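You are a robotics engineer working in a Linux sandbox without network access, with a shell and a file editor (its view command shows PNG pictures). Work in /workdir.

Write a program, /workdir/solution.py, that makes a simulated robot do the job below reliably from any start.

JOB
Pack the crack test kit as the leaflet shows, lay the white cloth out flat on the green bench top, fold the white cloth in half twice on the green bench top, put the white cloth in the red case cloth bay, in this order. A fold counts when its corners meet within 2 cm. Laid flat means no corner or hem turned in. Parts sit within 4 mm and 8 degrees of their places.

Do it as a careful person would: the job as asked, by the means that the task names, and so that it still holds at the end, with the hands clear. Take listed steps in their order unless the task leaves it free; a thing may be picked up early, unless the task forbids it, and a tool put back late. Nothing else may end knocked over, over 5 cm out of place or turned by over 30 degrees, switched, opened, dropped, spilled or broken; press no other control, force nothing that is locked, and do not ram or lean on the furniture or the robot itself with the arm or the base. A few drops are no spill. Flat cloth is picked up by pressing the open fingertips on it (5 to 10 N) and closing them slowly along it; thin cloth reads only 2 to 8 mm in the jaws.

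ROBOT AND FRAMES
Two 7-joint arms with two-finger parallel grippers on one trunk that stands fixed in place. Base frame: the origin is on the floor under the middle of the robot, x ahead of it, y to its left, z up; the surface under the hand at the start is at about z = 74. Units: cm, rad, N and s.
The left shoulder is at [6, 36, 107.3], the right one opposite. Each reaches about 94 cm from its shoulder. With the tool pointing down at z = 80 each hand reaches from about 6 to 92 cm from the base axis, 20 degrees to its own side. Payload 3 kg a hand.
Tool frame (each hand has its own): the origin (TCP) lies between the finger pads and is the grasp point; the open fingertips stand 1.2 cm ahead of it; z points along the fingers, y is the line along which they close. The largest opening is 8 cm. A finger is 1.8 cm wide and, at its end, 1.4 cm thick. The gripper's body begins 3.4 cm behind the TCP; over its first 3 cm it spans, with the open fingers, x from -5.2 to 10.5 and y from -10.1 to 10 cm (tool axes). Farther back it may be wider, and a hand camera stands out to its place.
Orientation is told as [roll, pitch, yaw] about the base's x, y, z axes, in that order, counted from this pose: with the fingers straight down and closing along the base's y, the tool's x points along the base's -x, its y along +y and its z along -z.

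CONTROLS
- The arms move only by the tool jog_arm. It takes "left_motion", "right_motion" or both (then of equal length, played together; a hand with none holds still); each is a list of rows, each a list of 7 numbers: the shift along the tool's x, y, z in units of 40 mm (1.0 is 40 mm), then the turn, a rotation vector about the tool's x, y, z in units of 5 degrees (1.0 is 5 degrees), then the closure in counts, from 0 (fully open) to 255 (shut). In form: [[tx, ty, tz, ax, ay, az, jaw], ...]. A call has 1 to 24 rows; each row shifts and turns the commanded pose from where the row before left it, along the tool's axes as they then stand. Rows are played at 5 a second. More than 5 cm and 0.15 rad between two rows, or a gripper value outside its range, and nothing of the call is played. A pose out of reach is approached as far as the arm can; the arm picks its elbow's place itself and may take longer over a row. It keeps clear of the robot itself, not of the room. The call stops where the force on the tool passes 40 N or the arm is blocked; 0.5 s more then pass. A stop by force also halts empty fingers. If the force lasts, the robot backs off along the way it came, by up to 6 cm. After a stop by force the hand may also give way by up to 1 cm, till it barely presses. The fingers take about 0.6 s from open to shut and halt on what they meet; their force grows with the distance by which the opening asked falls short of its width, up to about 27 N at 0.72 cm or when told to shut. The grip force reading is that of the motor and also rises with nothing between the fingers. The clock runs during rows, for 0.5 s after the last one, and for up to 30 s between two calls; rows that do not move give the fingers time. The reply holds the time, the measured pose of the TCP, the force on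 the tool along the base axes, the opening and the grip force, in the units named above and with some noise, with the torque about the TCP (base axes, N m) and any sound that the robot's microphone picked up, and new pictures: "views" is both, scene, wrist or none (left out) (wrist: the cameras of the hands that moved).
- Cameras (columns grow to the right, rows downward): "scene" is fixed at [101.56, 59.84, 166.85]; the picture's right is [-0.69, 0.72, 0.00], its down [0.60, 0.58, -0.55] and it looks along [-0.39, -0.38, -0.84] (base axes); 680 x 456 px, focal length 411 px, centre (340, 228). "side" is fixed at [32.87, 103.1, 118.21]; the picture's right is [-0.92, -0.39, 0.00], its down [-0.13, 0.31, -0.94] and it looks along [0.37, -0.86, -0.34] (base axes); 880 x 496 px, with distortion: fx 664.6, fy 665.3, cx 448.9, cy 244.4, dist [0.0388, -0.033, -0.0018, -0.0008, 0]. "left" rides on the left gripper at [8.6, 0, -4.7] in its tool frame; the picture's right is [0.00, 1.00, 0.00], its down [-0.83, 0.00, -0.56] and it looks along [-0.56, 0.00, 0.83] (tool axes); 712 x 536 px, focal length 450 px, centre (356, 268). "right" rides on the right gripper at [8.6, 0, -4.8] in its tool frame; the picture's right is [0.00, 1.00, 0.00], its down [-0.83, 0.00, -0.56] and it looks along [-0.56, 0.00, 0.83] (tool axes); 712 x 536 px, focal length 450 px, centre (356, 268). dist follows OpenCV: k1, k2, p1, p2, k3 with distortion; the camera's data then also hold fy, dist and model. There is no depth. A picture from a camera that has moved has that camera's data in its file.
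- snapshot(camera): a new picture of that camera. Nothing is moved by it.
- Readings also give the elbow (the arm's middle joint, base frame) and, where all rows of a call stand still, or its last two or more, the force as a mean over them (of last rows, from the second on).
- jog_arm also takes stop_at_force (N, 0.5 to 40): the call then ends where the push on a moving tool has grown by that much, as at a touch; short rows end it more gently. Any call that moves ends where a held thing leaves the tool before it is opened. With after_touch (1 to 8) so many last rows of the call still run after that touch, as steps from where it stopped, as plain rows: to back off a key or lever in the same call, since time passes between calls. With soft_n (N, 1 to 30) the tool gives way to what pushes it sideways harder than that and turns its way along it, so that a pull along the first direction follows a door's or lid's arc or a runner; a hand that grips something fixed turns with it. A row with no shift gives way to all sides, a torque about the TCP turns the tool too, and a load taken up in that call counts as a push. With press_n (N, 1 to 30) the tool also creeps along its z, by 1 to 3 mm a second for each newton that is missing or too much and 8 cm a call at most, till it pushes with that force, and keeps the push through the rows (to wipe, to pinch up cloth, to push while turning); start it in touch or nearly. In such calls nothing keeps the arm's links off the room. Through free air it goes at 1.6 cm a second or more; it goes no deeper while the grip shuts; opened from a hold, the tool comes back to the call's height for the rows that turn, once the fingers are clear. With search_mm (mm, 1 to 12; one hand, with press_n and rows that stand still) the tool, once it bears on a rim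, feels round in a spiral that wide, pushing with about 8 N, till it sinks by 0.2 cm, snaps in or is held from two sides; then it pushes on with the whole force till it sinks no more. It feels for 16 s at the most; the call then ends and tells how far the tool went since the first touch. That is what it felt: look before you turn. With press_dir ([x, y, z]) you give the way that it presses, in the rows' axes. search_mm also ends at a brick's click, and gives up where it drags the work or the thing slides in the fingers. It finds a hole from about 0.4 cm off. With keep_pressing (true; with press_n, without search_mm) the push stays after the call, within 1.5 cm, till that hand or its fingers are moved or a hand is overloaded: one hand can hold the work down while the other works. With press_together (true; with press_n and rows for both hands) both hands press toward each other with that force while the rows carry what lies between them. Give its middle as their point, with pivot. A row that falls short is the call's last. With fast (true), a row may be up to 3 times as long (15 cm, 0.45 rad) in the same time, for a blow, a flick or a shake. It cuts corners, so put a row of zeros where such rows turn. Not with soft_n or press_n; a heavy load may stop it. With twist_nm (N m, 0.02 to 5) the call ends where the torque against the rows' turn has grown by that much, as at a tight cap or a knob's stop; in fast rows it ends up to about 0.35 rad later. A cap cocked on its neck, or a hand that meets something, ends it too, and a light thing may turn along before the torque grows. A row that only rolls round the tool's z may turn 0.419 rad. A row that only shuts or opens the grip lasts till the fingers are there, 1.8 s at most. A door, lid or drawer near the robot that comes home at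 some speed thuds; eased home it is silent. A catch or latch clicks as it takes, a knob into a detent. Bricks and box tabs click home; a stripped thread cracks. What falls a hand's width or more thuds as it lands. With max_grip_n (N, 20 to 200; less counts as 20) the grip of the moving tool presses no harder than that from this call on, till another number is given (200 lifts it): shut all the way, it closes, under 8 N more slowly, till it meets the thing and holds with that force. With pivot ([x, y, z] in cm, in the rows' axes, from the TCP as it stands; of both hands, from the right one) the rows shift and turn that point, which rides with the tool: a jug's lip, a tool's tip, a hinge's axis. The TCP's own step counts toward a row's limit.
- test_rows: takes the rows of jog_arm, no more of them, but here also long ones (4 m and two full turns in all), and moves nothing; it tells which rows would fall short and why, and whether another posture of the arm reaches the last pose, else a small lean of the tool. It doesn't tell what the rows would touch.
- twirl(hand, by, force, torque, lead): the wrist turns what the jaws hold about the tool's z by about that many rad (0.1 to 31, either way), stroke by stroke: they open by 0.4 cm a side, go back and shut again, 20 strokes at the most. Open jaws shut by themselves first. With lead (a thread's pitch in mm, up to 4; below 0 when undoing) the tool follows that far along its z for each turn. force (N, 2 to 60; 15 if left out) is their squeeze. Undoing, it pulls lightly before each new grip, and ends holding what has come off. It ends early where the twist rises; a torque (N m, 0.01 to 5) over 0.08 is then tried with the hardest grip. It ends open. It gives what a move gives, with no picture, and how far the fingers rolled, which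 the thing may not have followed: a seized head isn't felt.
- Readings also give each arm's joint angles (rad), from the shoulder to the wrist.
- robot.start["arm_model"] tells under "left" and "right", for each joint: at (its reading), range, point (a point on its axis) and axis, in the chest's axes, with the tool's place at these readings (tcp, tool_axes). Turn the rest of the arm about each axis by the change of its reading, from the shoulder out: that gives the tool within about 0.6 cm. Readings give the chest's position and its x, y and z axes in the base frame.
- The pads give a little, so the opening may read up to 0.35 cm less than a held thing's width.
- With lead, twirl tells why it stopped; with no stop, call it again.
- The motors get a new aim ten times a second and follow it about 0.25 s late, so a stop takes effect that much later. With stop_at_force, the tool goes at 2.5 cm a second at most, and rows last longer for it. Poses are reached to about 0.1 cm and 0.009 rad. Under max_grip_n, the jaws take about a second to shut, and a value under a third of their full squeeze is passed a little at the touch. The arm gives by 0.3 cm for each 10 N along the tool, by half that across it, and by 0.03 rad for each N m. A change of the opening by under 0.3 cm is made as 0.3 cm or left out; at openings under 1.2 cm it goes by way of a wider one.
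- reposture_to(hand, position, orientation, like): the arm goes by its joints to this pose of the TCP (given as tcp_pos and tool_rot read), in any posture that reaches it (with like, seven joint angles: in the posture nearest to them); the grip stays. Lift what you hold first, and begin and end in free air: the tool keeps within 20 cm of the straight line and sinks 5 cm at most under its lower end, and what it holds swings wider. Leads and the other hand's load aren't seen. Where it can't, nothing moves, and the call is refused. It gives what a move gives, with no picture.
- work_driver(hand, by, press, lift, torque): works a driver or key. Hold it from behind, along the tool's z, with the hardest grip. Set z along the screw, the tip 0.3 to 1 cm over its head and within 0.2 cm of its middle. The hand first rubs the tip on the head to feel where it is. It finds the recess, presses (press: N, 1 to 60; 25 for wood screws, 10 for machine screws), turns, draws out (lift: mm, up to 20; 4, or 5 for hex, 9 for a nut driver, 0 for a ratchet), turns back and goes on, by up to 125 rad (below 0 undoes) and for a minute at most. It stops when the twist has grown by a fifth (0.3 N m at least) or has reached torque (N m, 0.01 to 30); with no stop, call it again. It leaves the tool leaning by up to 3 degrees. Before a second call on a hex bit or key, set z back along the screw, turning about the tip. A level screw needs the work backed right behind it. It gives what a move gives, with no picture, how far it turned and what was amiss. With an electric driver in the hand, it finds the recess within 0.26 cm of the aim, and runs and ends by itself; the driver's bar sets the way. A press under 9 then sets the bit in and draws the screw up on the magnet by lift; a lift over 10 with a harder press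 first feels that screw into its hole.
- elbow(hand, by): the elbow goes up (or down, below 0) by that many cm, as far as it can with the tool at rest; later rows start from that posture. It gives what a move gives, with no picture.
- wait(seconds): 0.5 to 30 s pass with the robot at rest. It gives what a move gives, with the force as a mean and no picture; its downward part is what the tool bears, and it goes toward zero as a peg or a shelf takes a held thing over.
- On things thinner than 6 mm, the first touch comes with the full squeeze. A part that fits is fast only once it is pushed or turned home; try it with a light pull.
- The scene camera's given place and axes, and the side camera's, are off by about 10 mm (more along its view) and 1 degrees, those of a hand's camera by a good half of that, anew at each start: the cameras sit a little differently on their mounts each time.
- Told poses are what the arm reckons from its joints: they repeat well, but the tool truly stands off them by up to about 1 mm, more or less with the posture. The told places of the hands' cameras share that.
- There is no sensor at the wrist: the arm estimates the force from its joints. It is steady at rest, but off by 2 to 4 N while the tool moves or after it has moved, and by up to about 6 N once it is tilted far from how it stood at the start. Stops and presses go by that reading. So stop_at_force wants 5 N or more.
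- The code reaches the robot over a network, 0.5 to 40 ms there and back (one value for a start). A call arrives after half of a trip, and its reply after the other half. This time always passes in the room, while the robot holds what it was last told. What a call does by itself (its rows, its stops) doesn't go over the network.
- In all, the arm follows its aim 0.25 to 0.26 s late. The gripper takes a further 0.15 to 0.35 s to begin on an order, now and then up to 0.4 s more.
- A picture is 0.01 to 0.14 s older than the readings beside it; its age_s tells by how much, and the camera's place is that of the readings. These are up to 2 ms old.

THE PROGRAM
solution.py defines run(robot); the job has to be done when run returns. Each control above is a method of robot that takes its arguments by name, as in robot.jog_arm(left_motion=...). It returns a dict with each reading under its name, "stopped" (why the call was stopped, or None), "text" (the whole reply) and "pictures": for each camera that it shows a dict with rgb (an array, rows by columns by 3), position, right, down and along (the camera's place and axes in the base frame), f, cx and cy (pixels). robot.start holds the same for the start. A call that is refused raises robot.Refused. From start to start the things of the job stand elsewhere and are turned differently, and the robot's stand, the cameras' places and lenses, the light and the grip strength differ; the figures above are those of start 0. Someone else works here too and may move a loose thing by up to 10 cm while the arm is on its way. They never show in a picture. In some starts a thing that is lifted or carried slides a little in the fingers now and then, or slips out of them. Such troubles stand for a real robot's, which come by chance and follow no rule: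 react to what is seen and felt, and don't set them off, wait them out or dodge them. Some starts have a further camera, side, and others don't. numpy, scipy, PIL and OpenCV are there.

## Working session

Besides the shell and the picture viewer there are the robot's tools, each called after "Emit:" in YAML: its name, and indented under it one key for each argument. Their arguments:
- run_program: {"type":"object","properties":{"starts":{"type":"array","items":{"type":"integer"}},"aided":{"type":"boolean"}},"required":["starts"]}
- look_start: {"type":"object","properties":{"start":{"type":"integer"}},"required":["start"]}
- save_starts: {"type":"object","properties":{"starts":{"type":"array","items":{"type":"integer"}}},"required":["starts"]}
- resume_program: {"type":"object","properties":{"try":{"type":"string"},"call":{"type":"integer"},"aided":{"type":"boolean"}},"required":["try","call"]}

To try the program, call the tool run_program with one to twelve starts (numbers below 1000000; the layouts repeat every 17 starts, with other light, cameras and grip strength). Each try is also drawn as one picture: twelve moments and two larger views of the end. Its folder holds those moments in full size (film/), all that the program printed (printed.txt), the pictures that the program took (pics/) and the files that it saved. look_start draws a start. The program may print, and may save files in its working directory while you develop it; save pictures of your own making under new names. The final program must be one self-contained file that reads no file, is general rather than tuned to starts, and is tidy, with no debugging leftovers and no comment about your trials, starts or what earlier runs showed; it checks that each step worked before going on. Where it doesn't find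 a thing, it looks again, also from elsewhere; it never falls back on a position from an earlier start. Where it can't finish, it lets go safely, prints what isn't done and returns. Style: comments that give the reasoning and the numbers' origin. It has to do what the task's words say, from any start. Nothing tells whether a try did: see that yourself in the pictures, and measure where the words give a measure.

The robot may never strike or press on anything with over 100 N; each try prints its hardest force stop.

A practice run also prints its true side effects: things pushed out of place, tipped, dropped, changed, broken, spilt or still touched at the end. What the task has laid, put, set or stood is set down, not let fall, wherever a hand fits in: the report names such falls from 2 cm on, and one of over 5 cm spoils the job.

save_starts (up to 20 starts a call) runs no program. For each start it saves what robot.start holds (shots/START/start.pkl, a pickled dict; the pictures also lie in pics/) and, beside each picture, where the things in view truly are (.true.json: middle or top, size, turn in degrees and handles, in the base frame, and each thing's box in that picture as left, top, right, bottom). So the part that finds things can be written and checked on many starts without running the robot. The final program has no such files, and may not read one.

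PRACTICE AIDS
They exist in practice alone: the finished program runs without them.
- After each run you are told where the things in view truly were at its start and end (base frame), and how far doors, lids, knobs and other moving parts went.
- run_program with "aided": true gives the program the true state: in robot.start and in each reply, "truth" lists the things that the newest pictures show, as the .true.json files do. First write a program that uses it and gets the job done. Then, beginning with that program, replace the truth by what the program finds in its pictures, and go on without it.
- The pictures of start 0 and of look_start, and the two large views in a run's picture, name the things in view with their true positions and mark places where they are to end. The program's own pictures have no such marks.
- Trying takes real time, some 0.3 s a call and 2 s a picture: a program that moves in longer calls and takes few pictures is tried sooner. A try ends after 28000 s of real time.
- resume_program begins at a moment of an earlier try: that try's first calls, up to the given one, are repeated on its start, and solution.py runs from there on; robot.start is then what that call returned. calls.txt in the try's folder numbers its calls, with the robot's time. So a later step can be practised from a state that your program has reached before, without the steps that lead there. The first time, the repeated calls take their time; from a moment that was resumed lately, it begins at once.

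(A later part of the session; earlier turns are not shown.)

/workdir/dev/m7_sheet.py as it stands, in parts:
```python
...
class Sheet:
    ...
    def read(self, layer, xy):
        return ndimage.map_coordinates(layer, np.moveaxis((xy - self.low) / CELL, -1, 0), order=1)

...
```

```bash
cd /workdir && cat /tmp/k1.py | head -30; cat > /tmp/k8.py <<'E'
import re,glob,numpy as np,ast,sys
np.set_printoptions(precision=2,suppress=True,sign=' ',floatmode='fixed')
for run in sys.argv[1:]:
  for d in sorted(glob.glob('/workdir/runs/%s_start*'%run)):
    try: L=open(d+'/notes.txt').read().split('\n')
    except: continue
    S={}; aims=[]
    for l in L:
        m=re.match(r'\[(\d+) \d+s\] CLOTH ([a-z ]+?) [\d./]+ (\[\[.*\]\])',l)
        if m: S.setdefault(m[2],[]).append(np.array(ast.literal_eval(m[3])))
        if 'aims' in l: aims.append(np.array([[float(v) for v in a.split()] for a in re.findall(r'\[([^\]]*)\]',l)[1:]]))
    if 'strip' not in S: continue
    s=S['strip'][-1]; A,B,C,D=s[:,:2]
    out='%s %s | strip D-A %s C-B %s'%(d[-12:],open(d+'/printed.txt').read().strip()[:30],D-A,C-B)
    if 'before' in S and 'square' in S and aims:
        b=S['before'][-1]; A,B,C,D=b[:,:2]; u=(B+C-A-D); u/=np.linalg.norm(u); v=np.array([-u[1],u[0]])
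        a=aims[-1]; k=np.argmin([abs((x[:2]-A)@v) for x in a])
        out+=' aim-mid open %.2f tube %.2f'%((a[k][:2]-b[:,:2].mean(0))@u,(a[1-k][:2]-b[:,:2].mean(0))@u)
    print(out)
E
python3 /tmp/k8.py 061 062 063 064 067; sed -n 1,127p dev/m7_sheet.py
```

```text
import re,glob,numpy as np,ast
for d in sorted(glob.glob('/workdir/runs/06[1-4]_start*')):
    try: L=open(d+'/notes.txt').read().split('\n')
    except: continue
    out=[]
    for l in L:
        m=re.match(r'\[(\d+) \d+s\] CLOTH (strip|flat) \S+ (\[\[.*\]\])',l)
        if m:
            A,B,C,D=np.array(ast.literal_eval(m[3]))[:,:2]
            u=(A+D-B-C);u/=np.linalg.norm(u);v=np.array([u[1],-u[0]])
            if m[2]=='strip': out.append('strip[%s] AB %.1f DC %.1f  Uprotr: AD end %.1f BC end %.1f | lateral U-T out: %.1f %.1f'%(m[1],np.linalg.norm(A-B),np.linalg.norm(D-C),(D-A)@u,-(C-B)@u,-(D-A)@v,-(C-B)@v))
    print(d[-12:],*out)
061_start102 b0.0 f0.5 packed 248 S flat 0. | strip D-A [ 2.50  1.00] C-B [ 0.20  0.50] aim-mid open 0.62 tube 0.11
061_start103 b0.3 f0.5 packed 253 S flat 1. | strip D-A [ 2.50  0.70] C-B [ 0.20  0.40] aim-mid open 0.91 tube 0.23
061_start104 Not done: putting it in the ba | strip D-A [-1.20 -0.70] C-B [ 0.40 -0.80] aim-mid open 0.24 tube 0.18
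061_start105 b0.3 f0.5 packed 245 S flat 0. | strip D-A [-1.00 -0.60] C-B [ 0.40 -1.00] aim-mid open 0.12 tube 0.02
061_start107 b0.0 f2.5 packed 246 S flat 1. | strip D-A [ 2.90  1.30] C-B [ 0.10  0.70] aim-mid open 0.63 tube 0.03
061_start110 b0.3 f2.5 packed 230 S flat 0. | strip D-A [-1.00 -1.10] C-B [ 0.50 -0.90] aim-mid open 0.04 tube 0.17
061_start112 b0.0 f0.5 packed 253 S flat 0. | strip D-A [-1.10 -0.60] C-B [ 0.40 -1.00] aim-mid open -0.43 tube 0.16
061_start113 b0.3 f0.5 packed 236 S flat 1. | strip D-A [-0.80 -1.10] C-B [ 0.30 -1.30] aim-mid open -0.10 tube 0.22
061_start115 b0.0 f2.5 packed 221 S flat 0. | strip D-A [-1.10 -0.70] C-B [ 0.40 -0.90] aim-mid open -0.23 tube 0.25
061_start116 b0.0 f0.5 packed 211 S flat 0. | strip D-A [-0.70  0.00] C-B [ 0.30 -0.80] aim-mid open -0.09 tube 0.02
061_start117 Not done: putting it in the ba | strip D-A [-1.20 -0.80] C-B [ 0.60 -1.00] aim-mid open -0.04 tube 0.27
061_start118 b0.3 f2.5 packed 243 S flat 1. | strip D-A [-1.10 -0.50] C-B [ 0.40 -1.00] aim-mid open 0.02 tube 0.02
062_start119 h8.5 packed 219 S flat 0.99 st | strip D-A [-1.30 -0.60] C-B [ 0.40 -1.10] aim-mid open 0.64 tube 0.29
062_start120 h6.0 packed 221 S flat 0.99 st | strip D-A [-0.20 -0.10] C-B [ 0.50 -0.50] aim-mid open 3.09 tube 2.44
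062_start121 h6.0 packed 216 S flat 0.99 st | strip D-A [-0.70 -0.40] C-B [ 0.30 -0.90] aim-mid open -0.76 tube 0.62
062_start122 h6.0 packed 212 S flat 1.0 str | strip D-A [-1.30 -0.70] C-B [ 0.50 -1.10] aim-mid open 0.33 tube 0.55
062_start123 Not done: packing the kit, lay | strip D-A [-1.10 -0.90] C-B [ 0.40 -1.10] aim-mid open -2.16 tube 0.87
062_start124 h8.5 packed 227 S flat 1.0 str | strip D-A [-0.90 -0.60] C-B [ 0.50 -1.00] aim-mid open 3.10 tube 0.36
062_start125 h8.5 packed 211 S flat 0.99 st | strip D-A [-0.60 -0.60] C-B [ 0.60 -1.00] aim-mid open 2.02 tube 1.37
062_start126 h6.0 packed 290 S flat 1.0 str | strip D-A [-0.40 -0.40] C-B [ 0.20 -0.90] aim-mid open -2.14 tube 1.37
062_start127 h11.0 packed 220 S flat 0.98 s | strip D-A [-0.60 -0.20] C-B [ 0.40 -0.70] aim-mid open 0.10 tube 1.16
062_start128 h11.0 packed 248 S flat 0.99 s | strip D-A [-1.10 -1.10] C-B [ 0.50 -1.00] aim-mid open 1.29 tube 2.03
062_start129 h6.0 packed 220 S flat 0.99 st | strip D-A [-1.30 -0.70] C-B [ 0.40 -1.00] aim-mid open 2.93 tube 0.42
062_start130 Not done: packing the kit, lay | strip D-A [-0.40 -0.70] C-B [ 0.30 -0.90] aim-mid open 0.24 tube -1.72
063_start132 flip0 packed 273 S flat 1.0 st | strip D-A [-0.50 -0.30] C-B [ 0.40 -1.10] aim-mid open 0.20 tube 0.35
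063_start133 flip1 packed 216 S flat 1.0 st | strip D-A [-0.90 -0.40] C-B [ 0.50 -1.10] aim-mid open 0.10 tube -0.06
063_start134 flip0 packed 226 S flat 0.99 s | strip D-A [-1.10 -0.60] C-B [ 0.50 -1.10] aim-mid open 0.23 tube 0.26
063_start136 Not done: putting it in the ba | strip D-A [-0.90 -0.30] C-B [ 0.40 -1.00] aim-mid open 0.31 tube 0.20
063_start137 flip1 packed 213 S flat 1.0 st | strip D-A [-0.80 -0.40] C-B [ 0.30 -0.90] aim-mid open 0.12 tube 0.19
063_start138 flip0 packed 208 S flat 1.0 st | strip D-A [-0.80 -0.40] C-B [ 0.40 -1.00] aim-mid open 0.32 tube -0.06
063_start139 flip1 packed 236 S flat 1.0 st | strip D-A [-0.70 -0.50] C-B [ 0.30 -1.00] aim-mid open 0.23 tube 0.16
063_start140 flip0 packed 235 S flat 0.99 s | strip D-A [-0.70 -0.40] C-B [ 0.30 -0.90] aim-mid open 0.33 tube 0.21
063_start141 flip1 packed 280 S flat 0.99 s | strip D-A [-0.50 -0.20] C-B [ 0.30 -0.80] aim-mid open 0.38 tube 0.30
063_start142 flip0 packed 213 S flat 0.99 s | strip D-A [-0.90 -0.60] C-B [ 0.40 -1.00] aim-mid open 0.26 tube 0.41
064_start143 turn0 in(6.2, 4.6) flip0  pack | strip D-A [-0.30 -0.30] C-B [ 0.60 -0.40] aim-mid open 0.16 tube 0.21
064_start144 turn0 in(6.2, 4.6) flip1 brush | strip D-A [-0.40 -0.50] C-B [ 1.00 -0.60] aim-mid open -0.05 tube 0.26
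064_start146 turn0 in(9.2, 4.6) flip1  pack | strip D-A [ 0.30 -0.30] C-B [ 0.20  0.10] aim-mid open -0.03 tube 0.11
064_start147 turn0 in(4.6, 4.6) flip1 red c | strip D-A [-0.60 -1.10] C-B [ 0.90 -0.90] aim-mid open 0.09 tube 0.24
064_start148 turn0 in(6.9, 2.3) flip1 brush | strip D-A [-0.30 -0.80] C-B [ 0.30 -0.30] aim-mid open 0.07 tube 0.21
064_start149 turn180 in(6.2, 4.6) flip0  pa | strip D-A [14.70 -5.70] C-B [-4.00  7.70]
064_start150 turn180 in(6.2, 4.6) flip1  pa | strip D-A [-1.30  1.40] C-B [ 9.80  8.00] aim-mid open -4.71 tube 3.48
064_start152 turn90 in(1.6, 1.6) flip0  pac | strip D-A [-0.30 37.30] C-B [  1.40  36.90] aim-mid open -0.35 tube 2.02
064_start153 turn90 in(1.6, 1.6) flip1  pac | strip D-A [-1.40 36.50] C-B [  0.10  35.90] aim-mid open 0.14 tube -2.18
064_start154 turn180 in(9.2, 4.6) flip0  pa | strip D-A [14.10 -5.30] C-B [-1.80 -0.30] aim-mid open 4.38 tube 1.69
067_start156 in(9.2, 4.6) ridge2.2 11N pack | strip D-A [ 0.80  0.20] C-B [ 0.20  0.10] aim-mid open -0.02 tube 0.37
067_start157 in(7.4, 2.3) ridge2.2 17N pack | strip D-A [ 0.10 -0.70] C-B [ 0.20 -0.10] aim-mid open -0.23 tube 0.21
067_start158 in(9.2, 2.3) ridge2.2 11N pack | strip D-A [ 0.40 -0.30] C-B [ 0.80 -0.30] aim-mid open -0.48 tube 0.12
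067_start159 in(9.2, 4.6) ridge2.2 17N pack | strip D-A [ 0.50 -0.60] C-B [ 0.10 -0.10] aim-mid open -0.29 tube 0.17
067_start160 in(7.4, 2.3) ridge2.2 11N pack | strip D-A [ 0.00 -0.30] C-B [ 1.20 -0.60] aim-mid open -0.45 tube 0.21
067_start161 in(9.2, 2.3) ridge1.5 17N pack | strip D-A [ 0.50 -0.50] C-B [ 0.40 -0.40] aim-mid open -0.49 tube 0.15
067_start162 in(9.2, 4.6) ridge1.5 11N pack | strip D-A [ 0.80  0.10] C-B [ 0.10  0.20] aim-mid open -0.12 tube 0.28
067_start163 in(7.4, 2.3) ridge1.5 17N pack | strip D-A [ 0.00 -0.40] C-B [ 0.40 -0.20] aim-mid open -0.35 tube 0.17
067_start164 in(9.2, 2.3) ridge2.9 11N pack | strip D-A [ 0.50 -0.70] C-B [ 0.40 -0.20] aim-mid open -0.27 tube 0.23
067_start165 in(9.2, 4.6) ridge2.9 17N pack | strip D-A [ 0.50 -0.20] C-B [ 0.90 -0.30] aim-mid open -0.32 tube 0.39
067_start166 in(7.4, 2.3) ridge2.9 11N pack | strip D-A [ 0.10 -0.40] C-B [ 0.80  0.00] aim-mid open -0.21 tube 0.27


# ---------------------------------------------------------------- seeing the cloth

CLOTH_SIDE = 37.0
STRIPE = 0.85
CELL = 0.1


def left_of(v):
    return np.array([-v[1], v[0]])


def bearing_of(v):
    return math.atan2(v[1], v[0])


def line_through(points):
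    line = cv2.fitLine(points.astype(np.float32), cv2.DIST_HUBER, 0.1, 0.01, 0.01).ravel().astype(float)
    return line[2:], line[:2]


def crossing(first, second):
    (p, u), (q, v) = first, second
    return p + u * ((q - p) @ left_of(v)) / (u @ left_of(v))


@dataclass(frozen=True)
class Corner:
    """A corner of the cloth's outline, the ways its two legs run, and how unlike a true corner it is."""
    xy: np.ndarray
    legs: tuple
    doubt: float


class Sheet:
    """The cloth from above. The pictures are projected on the level z between the places low and high,
    each spot from the one that sees it most steeply; the cloth is the largest pale patch off the columns."""

    def __init__(self, views, low, high, z, columns=()):
        self.low = np.array(low)
        xs, ys = (np.arange(a, b, CELL) for a, b in zip(low, high))
        spots = lattice(xs, ys, [z]).reshape(len(xs), len(ys), 3)
        steepest, cover, self.light, self.blue = np.zeros((4, len(xs), len(ys)), np.float32)
        for view in views:
            pixels = np.clip(view.project(spots), -9, 9999).astype(np.float32)
            pale = (1 - view.map("bench")) * (1 - view.map("red")) * (1 - view.map("dark"))
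            free, pale, tones = (cv2.remap(layer, pixels, None, cv2.INTER_LINEAR) for layer in (view.map("free"), pale, view.tones))
            steep = (free > 0.99) * unit(view.eye - spots)[..., 2]
            better = steep > steepest
            steepest[better], cover[better] = steep[better], pale[better]
            self.light[better], self.blue[better] = tones[better, 2], tones[better, 1] - tones[better, 0]
        coarse = spots[::5, ::5]
        taken = np.min([np.ones(coarse.shape[:2])] + [column.distance(coarse) for column in columns], axis=0) < 0.4
        cover[np.kron(taken, np.ones((5, 5), bool))[:len(xs), :len(ys)]] = 0
        patches, _ = ndimage.label(ndimage.binary_opening(cv2.GaussianBlur(cover, (0, 0), 1) > 0.5, iterations=2))
        self.mask = ndimage.binary_fill_holes(patches == 1 + np.bincount(patches.ravel(), minlength=2)[1:].argmax())
        self.area = self.mask.sum() * CELL ** 2
        # Less than half the twice folded cloth is no cloth.
        self.found = self.area > CLOTH_SIDE ** 2 / 8
        self.whole = self.found and not (ndimage.binary_dilation(self.mask, iterations=4) & (steepest == 0)).any()
        if self.found:
            contour = max(cv2.findContours(self.mask.astype(np.uint8), cv2.RETR_EXTERNAL, cv2.CHAIN_APPROX_NONE)[0], key=len)
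            ring = ndimage.gaussian_filter1d(self.low + CELL * contour[:, 0, ::-1], 1.5, axis=0, mode="wrap")
            run = np.r_[0, np.cumsum(np.linalg.norm(np.diff(ring, axis=0), axis=1))]
            self.outline = np.transpose([np.interp(np.arange(0, run[-1], CELL), run, ring[:, i]) for i in (0, 1)])
            self.middle = self.low + CELL * np.argwhere(self.mask).mean(0)
            self.depth = CELL * ndimage.distance_transform_edt(self.mask)

    def read(self, layer, xy):
        return ndimage.map_coordinates(layer, np.moveaxis((xy - self.low) / CELL, -1, 0), order=1)

    def profile(self, layer, xy, along, steps):
        """The layer along a line through xy, as a mean over 1.2 cm across it."""
        return self.read(layer, xy + steps[:, None, None] * along + np.linspace(-0.6, 0.6, 7)[:, None] * left_of(along)).mean(1)

    def edge(self, xy, outward):
        """How far outward from xy the cloth ends; 0 where no edge is seen within 4 cm."""
        steps = np.arange(-4, 4.01, CELL / 2)
        covered = self.profile(self.mask.astype(float), xy, outward, steps) > 0.5
        return steps[covered].max() if covered.any() and not covered[-1] else 0.0

    def stripe(self, xy, along):
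        """How far along from xy the middle of the nearest blue stripe lies."""
        steps = np.arange(-4, 4.01, CELL / 2)
        blue = ndimage.gaussian_filter1d(self.profile(self.blue, xy, along, steps), STRIPE / CELL)
        return steps[np.argmax(np.where(np.abs(steps) < 2.5, blue, -9))]

    def inner_spots(self, depth):
        """Spots 1 cm apart that lie at least this far inside the outline."""
        return self.low + np.argwhere(self.depth[::10, ::10] > depth) * 10 * CELL

    def corners(self):
        """The outline's corners, the likeliest first. A true corner is square, its hems are straight and
        the pattern runs along them; where a crease meets a hem, that hem runs slantwise into the corner."""
        ring, reach, corners = self.outline, round(3.5 / CELL), []
        ahead, back = (unit(np.roll(ring, shift, 0) - ring) for shift in (-reach, reach))
        sharpness = np.where(self.read(self.depth, ring + ahead + back) > 0, dot(ahead, back), -1)
        for index in np.flatnonzero((sharpness > -0.6) & (sharpness == ndimage.maximum_filter1d(sharpness, reach, mode="wrap"))):
            sides = [ring[(index + way * np.arange(6, reach)) % len(ring)] for way in (1, -1)]
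            lines = [line_through(side) for side in sides]
            legs = tuple(u * np.sign(u @ (p - ring[index])) for p, u in lines)
            if abs(legs[0] @ legs[1]) < 0.7:
                xy, steps = crossing(*lines), np.arange(0.5, 3.7, 0.2)
                light = self.read(self.light, xy + steps[:, None, None] * legs[0] + steps[:, None] * legs[1])
                slantwise = (light - light.mean(0) - light.mean(1)[:, None] + light.mean()).std()
                crooked = max(np.std((side - p) @ left_of(u)) for side, (p, u) in zip(sides, lines))
                corners.append(Corner(xy, legs, abs(legs[0] @ legs[1]) / 0.3 + slantwise / 0.03 + crooked / 0.1))
        return sorted(corners, key=lambda corner: corner.doubt)

    def quad(self, angle):
        """The four sides' crossings, near left, near right, far right and far left for one who faces about
        the heading angle, and the heading that is truly square to the cloth."""
        middle, _, degrees = cv2.minAreaRect(self.outline.astype(np.float32))
        angle += wrap(math.radians(degrees) - angle, math.pi / 2)
        local = (self.outline - middle) @ turn_z(angle)[:2, :2]
        local /= np.abs(local).max(0)
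        lines = [line_through(self.outline[(local[:, axis] * sign > 0) & (np.abs(local[:, 1 - axis]) < np.minimum(0.8, np.abs(local[:, axis])))])
                 for axis, sign in ((1, 1), (0, -1), (1, -1), (0, 1))]
        corners = np.array([crossing(lines[i], lines[(i + 1) % 4]) for i in range(4)])
        return corners, bearing_of(corners[2] + corners[3] - corners[0] - corners[1])

    def misfit(self, angle, depth, width):
        """By how much its sides are shorter and longer than those of a rectangle, and its corners blunt."""
        corners = self.quad(angle)[0]
        excess = np.linalg.norm(corners - np.roll(corners, -1, 0), axis=1) - [width, depth, width, depth]
        return -excess.min(), excess.max(), np.linalg.norm(self.outline - corners[:, None], axis=2).min(1).max()
```

```bash
cd /workdir && cat dev/m6_pack.py
```

```text
# ---------------------------------------------------------------- packing

# How much wider than a part the fingers open to come down over it.
ROOM = 1.6


def rated(w, hand, kind, poses):
    """Those of the poses on a part that the arm can take up and rise from, each with its cost."""
    postures = Postures(hand, poses)
    clearance = postures.clearance([other.column for other in w.others(kind)] + w.leaflet)
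    usable = (postures.spare > 0) & (Postures(hand, [q.moved(UP * 12) for q in poses]).spare > 0)
    usable &= (postures.clearance(w.case.columns) > 0.1) & (clearance > 0.3)
    return [(3 * max(0, 2 - room) ** 2 + 0.3 * abs(q.yaw - bearing_of(q.p - SHOULDER[hand])), q)
            for q, room, ok in zip(poses, clearance, usable) if ok]


def grasps(w, hand, part, tilt, gap):
    """The usable hand poses on a part, with their cost. tilt is the fingers' tilt when the part stands."""
    kind = part.kind
    # The gripper's body begins 3.4 cm behind the TCP; the part's upper rim stays 0.3 cm short of it.
    depth = min(kind.depth - 0.5 * abs(math.sin(tilt)), (3.1 - max(kind.width / 2, min(kind.half_length, 2.4)) * abs(math.sin(tilt))) / math.cos(tilt))
    p = part.foot + part.axes[:, 2] * (kind.height - depth)
    if not part.upright:
        # A lying part is taken with the hand leaning over its top, so that a forward swing stands it up.
        yaws = math.atan2(part.axes[1, 2], part.axes[0, 2]) + 2 * math.pi * np.arange(-1, 2)
        tilt, p = max(tilt - math.pi / 2, -0.8), p + UP * max(1.75 - kind.width / 2, 0)
    elif kind.half_length:
        yaws = part.yaw + math.pi * np.arange(-2, 3)
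    else:
        yaws = np.arange(-4.1, 4.1, 0.2)
    # In a pocket the fingertips stay above the foam.
    p[2] = max(p[2], part.foot[2] + part.sunk + 0.35 + FINGERTIP * math.cos(tilt) + 0.9 * abs(math.sin(tilt)))
    return rated(w, hand, kind, [Pose(p, yaw, tilt, gap=gap) for yaw in yaws])


def plan_transfer(w, hand, part, goal):
    """The cheapest (cost, pose to take the part, pose to put it at the goal), or None.
    Tilt costs, since it lowers the wrist and the camera toward the other parts."""
    best = None
    # A squat part rights itself from a small lean, so it needs less than the whole quarter turn.
    stand_up = np.arange(0.55 if part.kind.height < 5 else 0.8, 1.3, 0.1)
    for tilt in sorted(np.arange(-3, 7) * 0.15, key=abs) if part.upright else stand_up:
        if best and 2 * abs(tilt) > best[0]:
            break
        takes, puts = grasps(w, hand, part, tilt, part.kind.width + ROOM), grasps(w, hand, goal, tilt, part.kind.width + 0.8)
        options = [(a + b + 0.3 * abs(take.yaw - put.yaw) + 2 * abs(tilt) + 0.3 * (tilt < 0), take, put) for a, take in takes for b, put in puts]
        best = min(options + ([best] if best else []), key=lambda option: option[0], default=None)
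    return best


def free_spot(w, kind):
    """The part standing on bare bench beside the case, well away from the others."""
    spots = np.array([at(w.case.xy(xy), BENCH_Z) for xy in lattice(np.arange(-12, 13, 2.0), np.arange(-42, -23, 2.0))])
    around = np.vstack([circle(radius, 0, np.arange(12) * math.pi / 6)[0] for radius in (2, 4.5)])
    bare = agreement(w.overview, lambda eye: [("bench", spots[:, None] + around)])[0]
    room = np.min([column.distance(spots) for column in w.obstacles(kind.name)], axis=0)
    merit = np.minimum(room, 12) + 30 * bare - 0.15 * np.linalg.norm(spots[:, :2] - w.case.xy((-2, -30)), axis=1)
    return Part(kind, spots[merit.argmax()], np.eye(3))


def carried_along(part, before, after):
    """The part after the frame (origin, axes) that holds it has moved."""
    turn = after[1] @ before[1].T
    return replace(part, foot=after[0] + turn @ (part.foot - before[0]), axes=turn @ part.axes, sunk=0.0)


def find_in_fingers(view, expected, gain, may_swing):
    """The held part in the picture, and its support. It may have slid down, or, taken lying, swung
    between the pads; that is believed only where the support is better by the given gain."""
    hand, fit = view.hand_pose, lambda part: part.fitted([view], (0.15, 0.15, 0.3, 0.01, 0.01, 0.03), reaches=(0.4, 0.2, 0.1))
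    unmoved, support = fit(expected)
    if support < 0.85:
        guesses = [replace(expected, foot=expected.foot - UP * slide) for slide in (0.8, 1.5, 2.2, 2.9) if slide < expected.kind.depth + 1]
        guesses += [carried_along(expected, (hand.p, np.eye(3)), (hand.p, Rotation.from_rotvec(swing * hand.axes[:, 1]).as_matrix()))
                    for swing in (-0.45, -0.3, -0.15, 0.15, 0.3, 0.45) if may_swing]
        moved, its_support = max(map(fit, guesses), key=lambda found: found[1])
        if its_support > max(support + gain, FOUND if may_swing else SURE) and (may_swing or np.linalg.norm((moved.foot - expected.foot)[:2]) < 0.6):
            return moved, its_support
    return unmoved, support


def let_go(w, hand, gap):
    """Opens the fingers and draws them straight up."""
    w.arms.set_gap(hand, min(gap, 8.0))
    w.arms.move(hand, w.arms.aim[hand].moved(UP * 6), step=2)


def take(w, hand, part, grasp):
    """Takes the part, looking at it twice on the way down. Returns it as held and that view, or None."""
    arms, kind, width = w.arms, part.kind, grasp.gap - ROOM
    hover = grasp.moved(UP * 6).but(gap=8.0)
    if w.go(hand, hover):
        return None
    seen, support = part.fitted([w.look(hand)], screens=w.others(kind), reaches=(1.0, 0.5, 0.25, 0.1))
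    if support < FOUND or np.linalg.norm(seen.foot - part.foot) > 1.3:
        return None
    w.parts[kind.name] = seen
    if kind.half_length or not part.upright:
        turn = seen.axes @ part.axes.T
        grasp = grasp.but(p=seen.foot + turn @ (grasp.p - part.foot), yaw=grasp.yaw + bearing_of(turn[:, 0]))
    else:
        grasp = grasp.moved(seen.foot - part.foot)
    if arms.move(hand, grasp.moved(UP * 4.5), grasp, step=1.5, stop_at_force=8):
        arms.move(hand, hover)
        return None
    again, support = seen.fitted([w.look(hand)], (0.3, 0.3, 0, 0, 0, 0), w.others(kind), (0.4, 0.2, 0.1))
    if support < 0.3 or np.linalg.norm(again.foot - seen.foot) > 0.6:
        arms.move(hand, hover)
        return None
    arms.set_gap(hand, 0.0)
    down = arms.measured(hand)
    if abs(arms.width(hand) - width) < 0.5 and not arms.move(hand, grasp.but(gap=0.0).moved(UP * (3 + part.sunk)), step=1):
        view = w.look(hand)
        expected = carried_along(seen, (down.p, down.axes), (view.hand_pose.p, view.hand_pose.axes))
        held, support = find_in_fingers(view, expected, 0.1, not part.upright)
        if support > 0.3 and (not part.upright or np.linalg.norm(held.foot - expected.foot) < 0.7):
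            return held, view
    # It is not held as it should be: it goes back down before the fingers open.
    if arms.width(hand) > 1:
        arms.move(hand, grasp.but(gap=0.0), step=0.25, stop_at_force=6)
    let_go(w, hand, width + 2.5)
    return None


def pose_for(held, hand_pose, foot, pose):
    """The pose, turned as given, that brings the held part's foot there."""
    return pose.but(p=foot - pose.axes @ hand_pose.axes.T @ (held.foot - hand_pose.p), gap=0.0)


# A pocket leaves a part 0.1 to 0.15 cm of play. Where it meets the rim, it is tried in rings around the aim.
TRIAL_OFFSETS = [np.zeros(3)] + [at(radius * heading(math.pi + 2 * math.pi * step / count), 0)
                                 for radius, count in ((0.22, 6), (0.45, 9)) for step in sorted(range(count), key=lambda i: min(i, count - i))]


def lower_into(w, hand, held, hand_pose, goal, put):
    """Lowers the held part from above the goal. Returns whether it went in."""
    arms = w.arms
    seated = pose_for(held, hand_pose, goal.foot, put).p[2]
    # Down to the floor, or as far as the fingertips may go.
    lowest, over = max(seated - 0.3, put.p[2] - 0.1 if goal.sunk else 0.0), seated + goal.sunk + 0.5
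    for offset in TRIAL_OFFSETS:
        arms.move(hand, pose_for(held, hand_pose, goal.foot + offset, put).at_height(over), step=1.2, stop_at_force=6)
        # The joints stick by about 0.1 cm, which is all the play there is, so the readings close the loop.
        for _ in range(3):
            now = arms.measured(hand)
            error = at(pose_for(held, hand_pose, goal.foot + offset, now).p - now.p, 0)
            if np.linalg.norm(error) < 0.06:
                break
            arms.move(hand, arms.aim[hand].moved(0.7 * error))
        arms.move(hand, arms.aim[hand].at_height(lowest), step=0.25, stop_at_force=6)
        # A part that has slid a little in the fingers reaches the floor early.
        reached = arms.measured(hand).p[2]
        if not goal.sunk or reached < max(seated + 1.4, lowest + 0.25):
            return True
        over = reached + 0.6
        arms.move(hand, arms.aim[hand].at_height(over))
        if arms.width(hand) < 1:
            break
    return False


def transfer(w, hand, part, goal, grasp, put):
    """Takes the part and sets it at the goal. Returns whether it is seen there afterwards."""
    arms, kind = w.arms, part.kind
    taken = take(w, hand, part, grasp)
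    if not taken:
        return False
    held, view = taken
    for _ in range(4):
        pose = view.hand_pose
        # The hand makes up for how the part leans or is turned in it.
        own = carried_along(held, (pose.p, pose.axes), (pose.p, put.axes))
        lean = math.atan2(own.axes[:2, 2] @ heading(put.yaw), own.axes[2, 2])
        put = put.but(tilt=put.tilt + lean * (abs(lean) > 0.03 and kind.height > 5),
                      yaw=put.yaw + wrap(goal.yaw - own.yaw, math.pi) * bool(kind.half_length))
        # 3 cm over the rim the pocket shows in front of the part, and a slide does no harm.
        over = pose_for(held, pose, goal.foot + UP * (goal.sunk + 3), put)
        corners = np.vstack([rectangle(max(kind.half_length, kind.radius), kind.radius, z, 3)[0] for z in (0, kind.height / 2)])
        load = (held.foot + corners @ held.axes.T - pose.p) @ pose.axes
        stopped = w.travel(hand, over, load, without=kind.name)
        if arms.width(hand) < 1:
            let_go(w, hand, 8.0)
            return False
        if stopped:
            arms.move(hand, arms.aim[hand].moved(UP * 4))
        before, view = view, w.look(hand)
        held = carried_along(held, before.frame(), view.frame())
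        seen, support = find_in_fingers(view, held, 0.15, not part.upright)
        slipped = np.linalg.norm(seen.foot - held.foot) > 0.9 and support > (SURE if part.upright else FOUND)
        if slipped:
            held = seen
        if stopped or slipped:
            continue
        if goal.sunk:
            case, support = w.case.fitted([view], w.others(kind) + [held])
            if support < 0.4:
                break
            if support > 0.7:
                goal = replace(goal, foot=at(case.xy(w.pockets[kind.name]), Case.FLOOR))
        if lower_into(w, hand, held, view.hand_pose, goal, put):
            let_go(w, hand, kind.width + 0.8)
            w.parts[kind.name] = goal
            return is_there(goal, [w.look(hand)], w.others(kind))
        break
    # It does not go in, or the case is not where it was: the part is stood on the bench again.
    spot, put = free_spot(w, kind), put.but(gap=0.0)
    w.travel(hand, pose_for(held, view.hand_pose, spot.foot + UP * 3, put), load, without=kind.name)
    lower_into(w, hand, held, view.hand_pose, spot, put)
    let_go(w, hand, kind.width + ROOM)
    w.parts[kind.name] = spot
    w.follow_case()
    return False


def brush_moves(w, brush, spot, swing):
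    """The ways to take the fallen brush to the spot while the hand swings from this tilt one way to the same
    the other way. It is held 1.9 cm off its middle, for the camera to clear the bench at the forward tilt.
    Each is (cost, hand, pose to take it, pose to put it, the brush then), the cheapest first."""
    kind, (length, across, top) = brush.kind, brush.axes.T
    on_end, on_side, options = abs(length[2]) > 0.7, abs(across[2]) > 0.7, []
    middle, width = (brush.foot + top * kind.height / 2, kind.height) if on_side else (brush.foot + top * (kind.height - 1.0), kind.width)
    if on_end:
        ways, tilt, heights = [(-top, UP), (top, UP)][:1 if swing else 2], swing, (kind.half_length + 1.9, kind.height - 1.0)
    else:
        # The fingertips' corners reach 1.5 cm below the TCP.
        ways, tilt, heights = [(length, length), (-length, -length)], -swing, (1.75, kind.half_length + 1.9)
        middle[2] += 1.75 - (kind.radius if on_side else 1.0)
    for hand in HANDS:
        takes = [Pose(middle + 1.9 * off, bearing_of(ahead) + turns * 2 * math.pi, tilt, gap=width + ROOM) for ahead, off in ways for turns in (-1, 0, 1)]
        puts = rated(w, hand, kind, [Pose(at(spot, BENCH_Z + heights[swing > 0]), yaw, -tilt, gap=width + ROOM) for yaw in np.arange(-3.0, 3.1, 0.3)])
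        options += [(a + b + 0.3 * abs(take.yaw - put.yaw), hand, take, put, carried_along(brush, (take.p, take.axes), (put.p, put.axes)))
                    for a, take in rated(w, hand, kind, takes) for b, put in puts]
    return sorted(options, key=lambda option: option[0])


def turn_brush(w, brush):
    """A fallen brush is too long to be taken by its ends, so it is righted by quarter turns about the pads'
    axis: it is stood on its end, then laid on its bristles. Where it lies badly for that, it is first set
    down better, or slid clear under the fingertips."""
    arms, kind, spot = w.arms, brush.kind, free_spot(w, brush.kind).foot[:2]
    swings, plain = (brush_moves(w, brush, spot, swing) for swing in (math.pi / 4, 0.0))
    leading_on = (move for move in swings or plain if move[-1].upright or brush_moves(w, move[-1], spot, math.pi / 4))
    move = next(leading_on, swings[0] if swings else None)
    if not move:
        return rub_brush(w, brush, [7 * unit(spot - brush.column.middle)])
    _, hand, grasp, put, turned = move
    if take(w, hand, brush, grasp):
        w.travel(hand, put.moved(UP * 3).but(gap=0.0), (brush.balls - grasp.p) @ grasp.axes, without=kind.name, margin=4.0)
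        arms.move(hand, put.moved(-UP * 0.3).but(gap=0.0), step=0.25, stop_at_force=6)
        let_go(w, hand, put.gap + 1)
        w.parts[kind.name] = turned


def rub_brush(w, brush, shifts):
    """Sets the shut fingers on the brush and takes them through these level shifts."""
    top = at(brush.column.middle, brush.column.top + FINGERTIP)
    poses = [Pose(top, yaw, gap=0.0) for yaw in np.arange(-3.0, 3.1, 0.2)]
    options = [(cost, hand, pose) for hand in HANDS for cost, pose in rated(w, hand, brush.kind, poses)]
    if not options:
        raise Unfinished("no hand can get at the brush")
    arms, (_, hand, pose) = w.arms, min(options, key=lambda option: option[0])
    if not w.go(hand, pose.moved(UP * 3)):
        arms.move(hand, pose.moved(-UP), step=0.25, stop_at_force=6)
        arms.move(hand, *(arms.aim[hand].moved(at(shift, 0)) for shift in shifts), step=0.4, press_n=6)
        arms.move(hand, arms.aim[hand].moved(UP * 6))


def find_again(w, kind):
    """After a mishap a part may be near where it was last, in its pocket, or anywhere else."""
    def look(part):
        return [w.look_at("left", part.foot[:2], 36, yaw) for yaw in (-0.3, -1.5)]

    last, home, others = w.parts[kind.name], w.home(kind), w.others(kind)
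    for part in [last, home] if last.upright and not last.sunk else [home]:
        views = look(part)
        if not part.sunk:
            part = part.fitted(views, screens=others, reaches=(1.0, 0.5, 0.25, 0.1))[0]
        elif kind.half_length and is_perched(part, views, others):
            # It drops in when it is rubbed to and fro along its pocket.
            rub_brush(w, part, np.outer([1.0, -1.0, 0.0], heading(part.yaw)))
            views = look(part)
        if is_there(part, views, others):
            w.parts[kind.name] = part
            return
    w.find_parts([part.kind for part in w.parts.values() if not part.sunk or part.kind == kind])


def pack_part(w, kind):
    for _ in range(12):
        part, goal, hand = w.parts[kind.name], w.home(kind), "left"
        if part.sunk:
            return
        if kind.half_length and not part.upright:
            turn_brush(w, part)
            find_again(w, kind)
            continue
        plan = plan_transfer(w, hand, part, goal) if part.upright else None
        if not plan or plan[0] > 5:
            # From an awkward place, or lying, it is first stood where the left hand can take it well.
            spot = free_spot(w, kind)
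            relays = [(plan_transfer(w, either, part, spot), either) for either in HANDS]
            relays = [(relay[0], relay, either) for relay, either in relays if relay and (not plan or relay[0] < plan[0] - 2)]
            if relays and (not part.upright or np.linalg.norm(spot.foot - part.foot) > 4):
                (_, plan, hand), goal = min(relays, key=lambda relay: relay[0]), spot
        if not plan:
            raise Unfinished(f"no hand can get at the {kind.name}")
        if not transfer(w, hand, part, goal, *plan[1:]):
            find_again(w, kind)
    raise Unfinished(f"the {kind.name} is not in its pocket")


def is_gone(part, view):
    """Whether the picture shows bare bench where the part should be."""
    low, high, *_ = part.kind.sections[0]
    spots = part.foot + np.outer(np.linspace(low + 0.5, high - 0.5, 5), part.axes[:, 2])
    return view.read(view.project(spots), "bench").mean() > 0.5


def pack(w):
    for _ in range(3):
        for kind in KINDS:
            loose = [part for part in w.parts.values() if not part.sunk]
            if 0 < len(loose) < len(KINDS):
                # Someone may have moved a part meanwhile.
                view = w.look_at("left", np.mean([part.foot[:2] for part in loose], axis=0), 46, -1.3)
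                if any(is_gone(part, view) for part in loose):
                    w.find_parts([part.kind for part in loose])
            pack_part(w, kind)
        views = w.follow_case()
        for kind in KINDS:
            if not is_there(w.home(kind), views, w.others(kind)):
                find_again(w, kind)
        if all(part.sunk for part in w.parts.values()):
            return
    raise Unfinished("the parts do not stay in their pockets")
```

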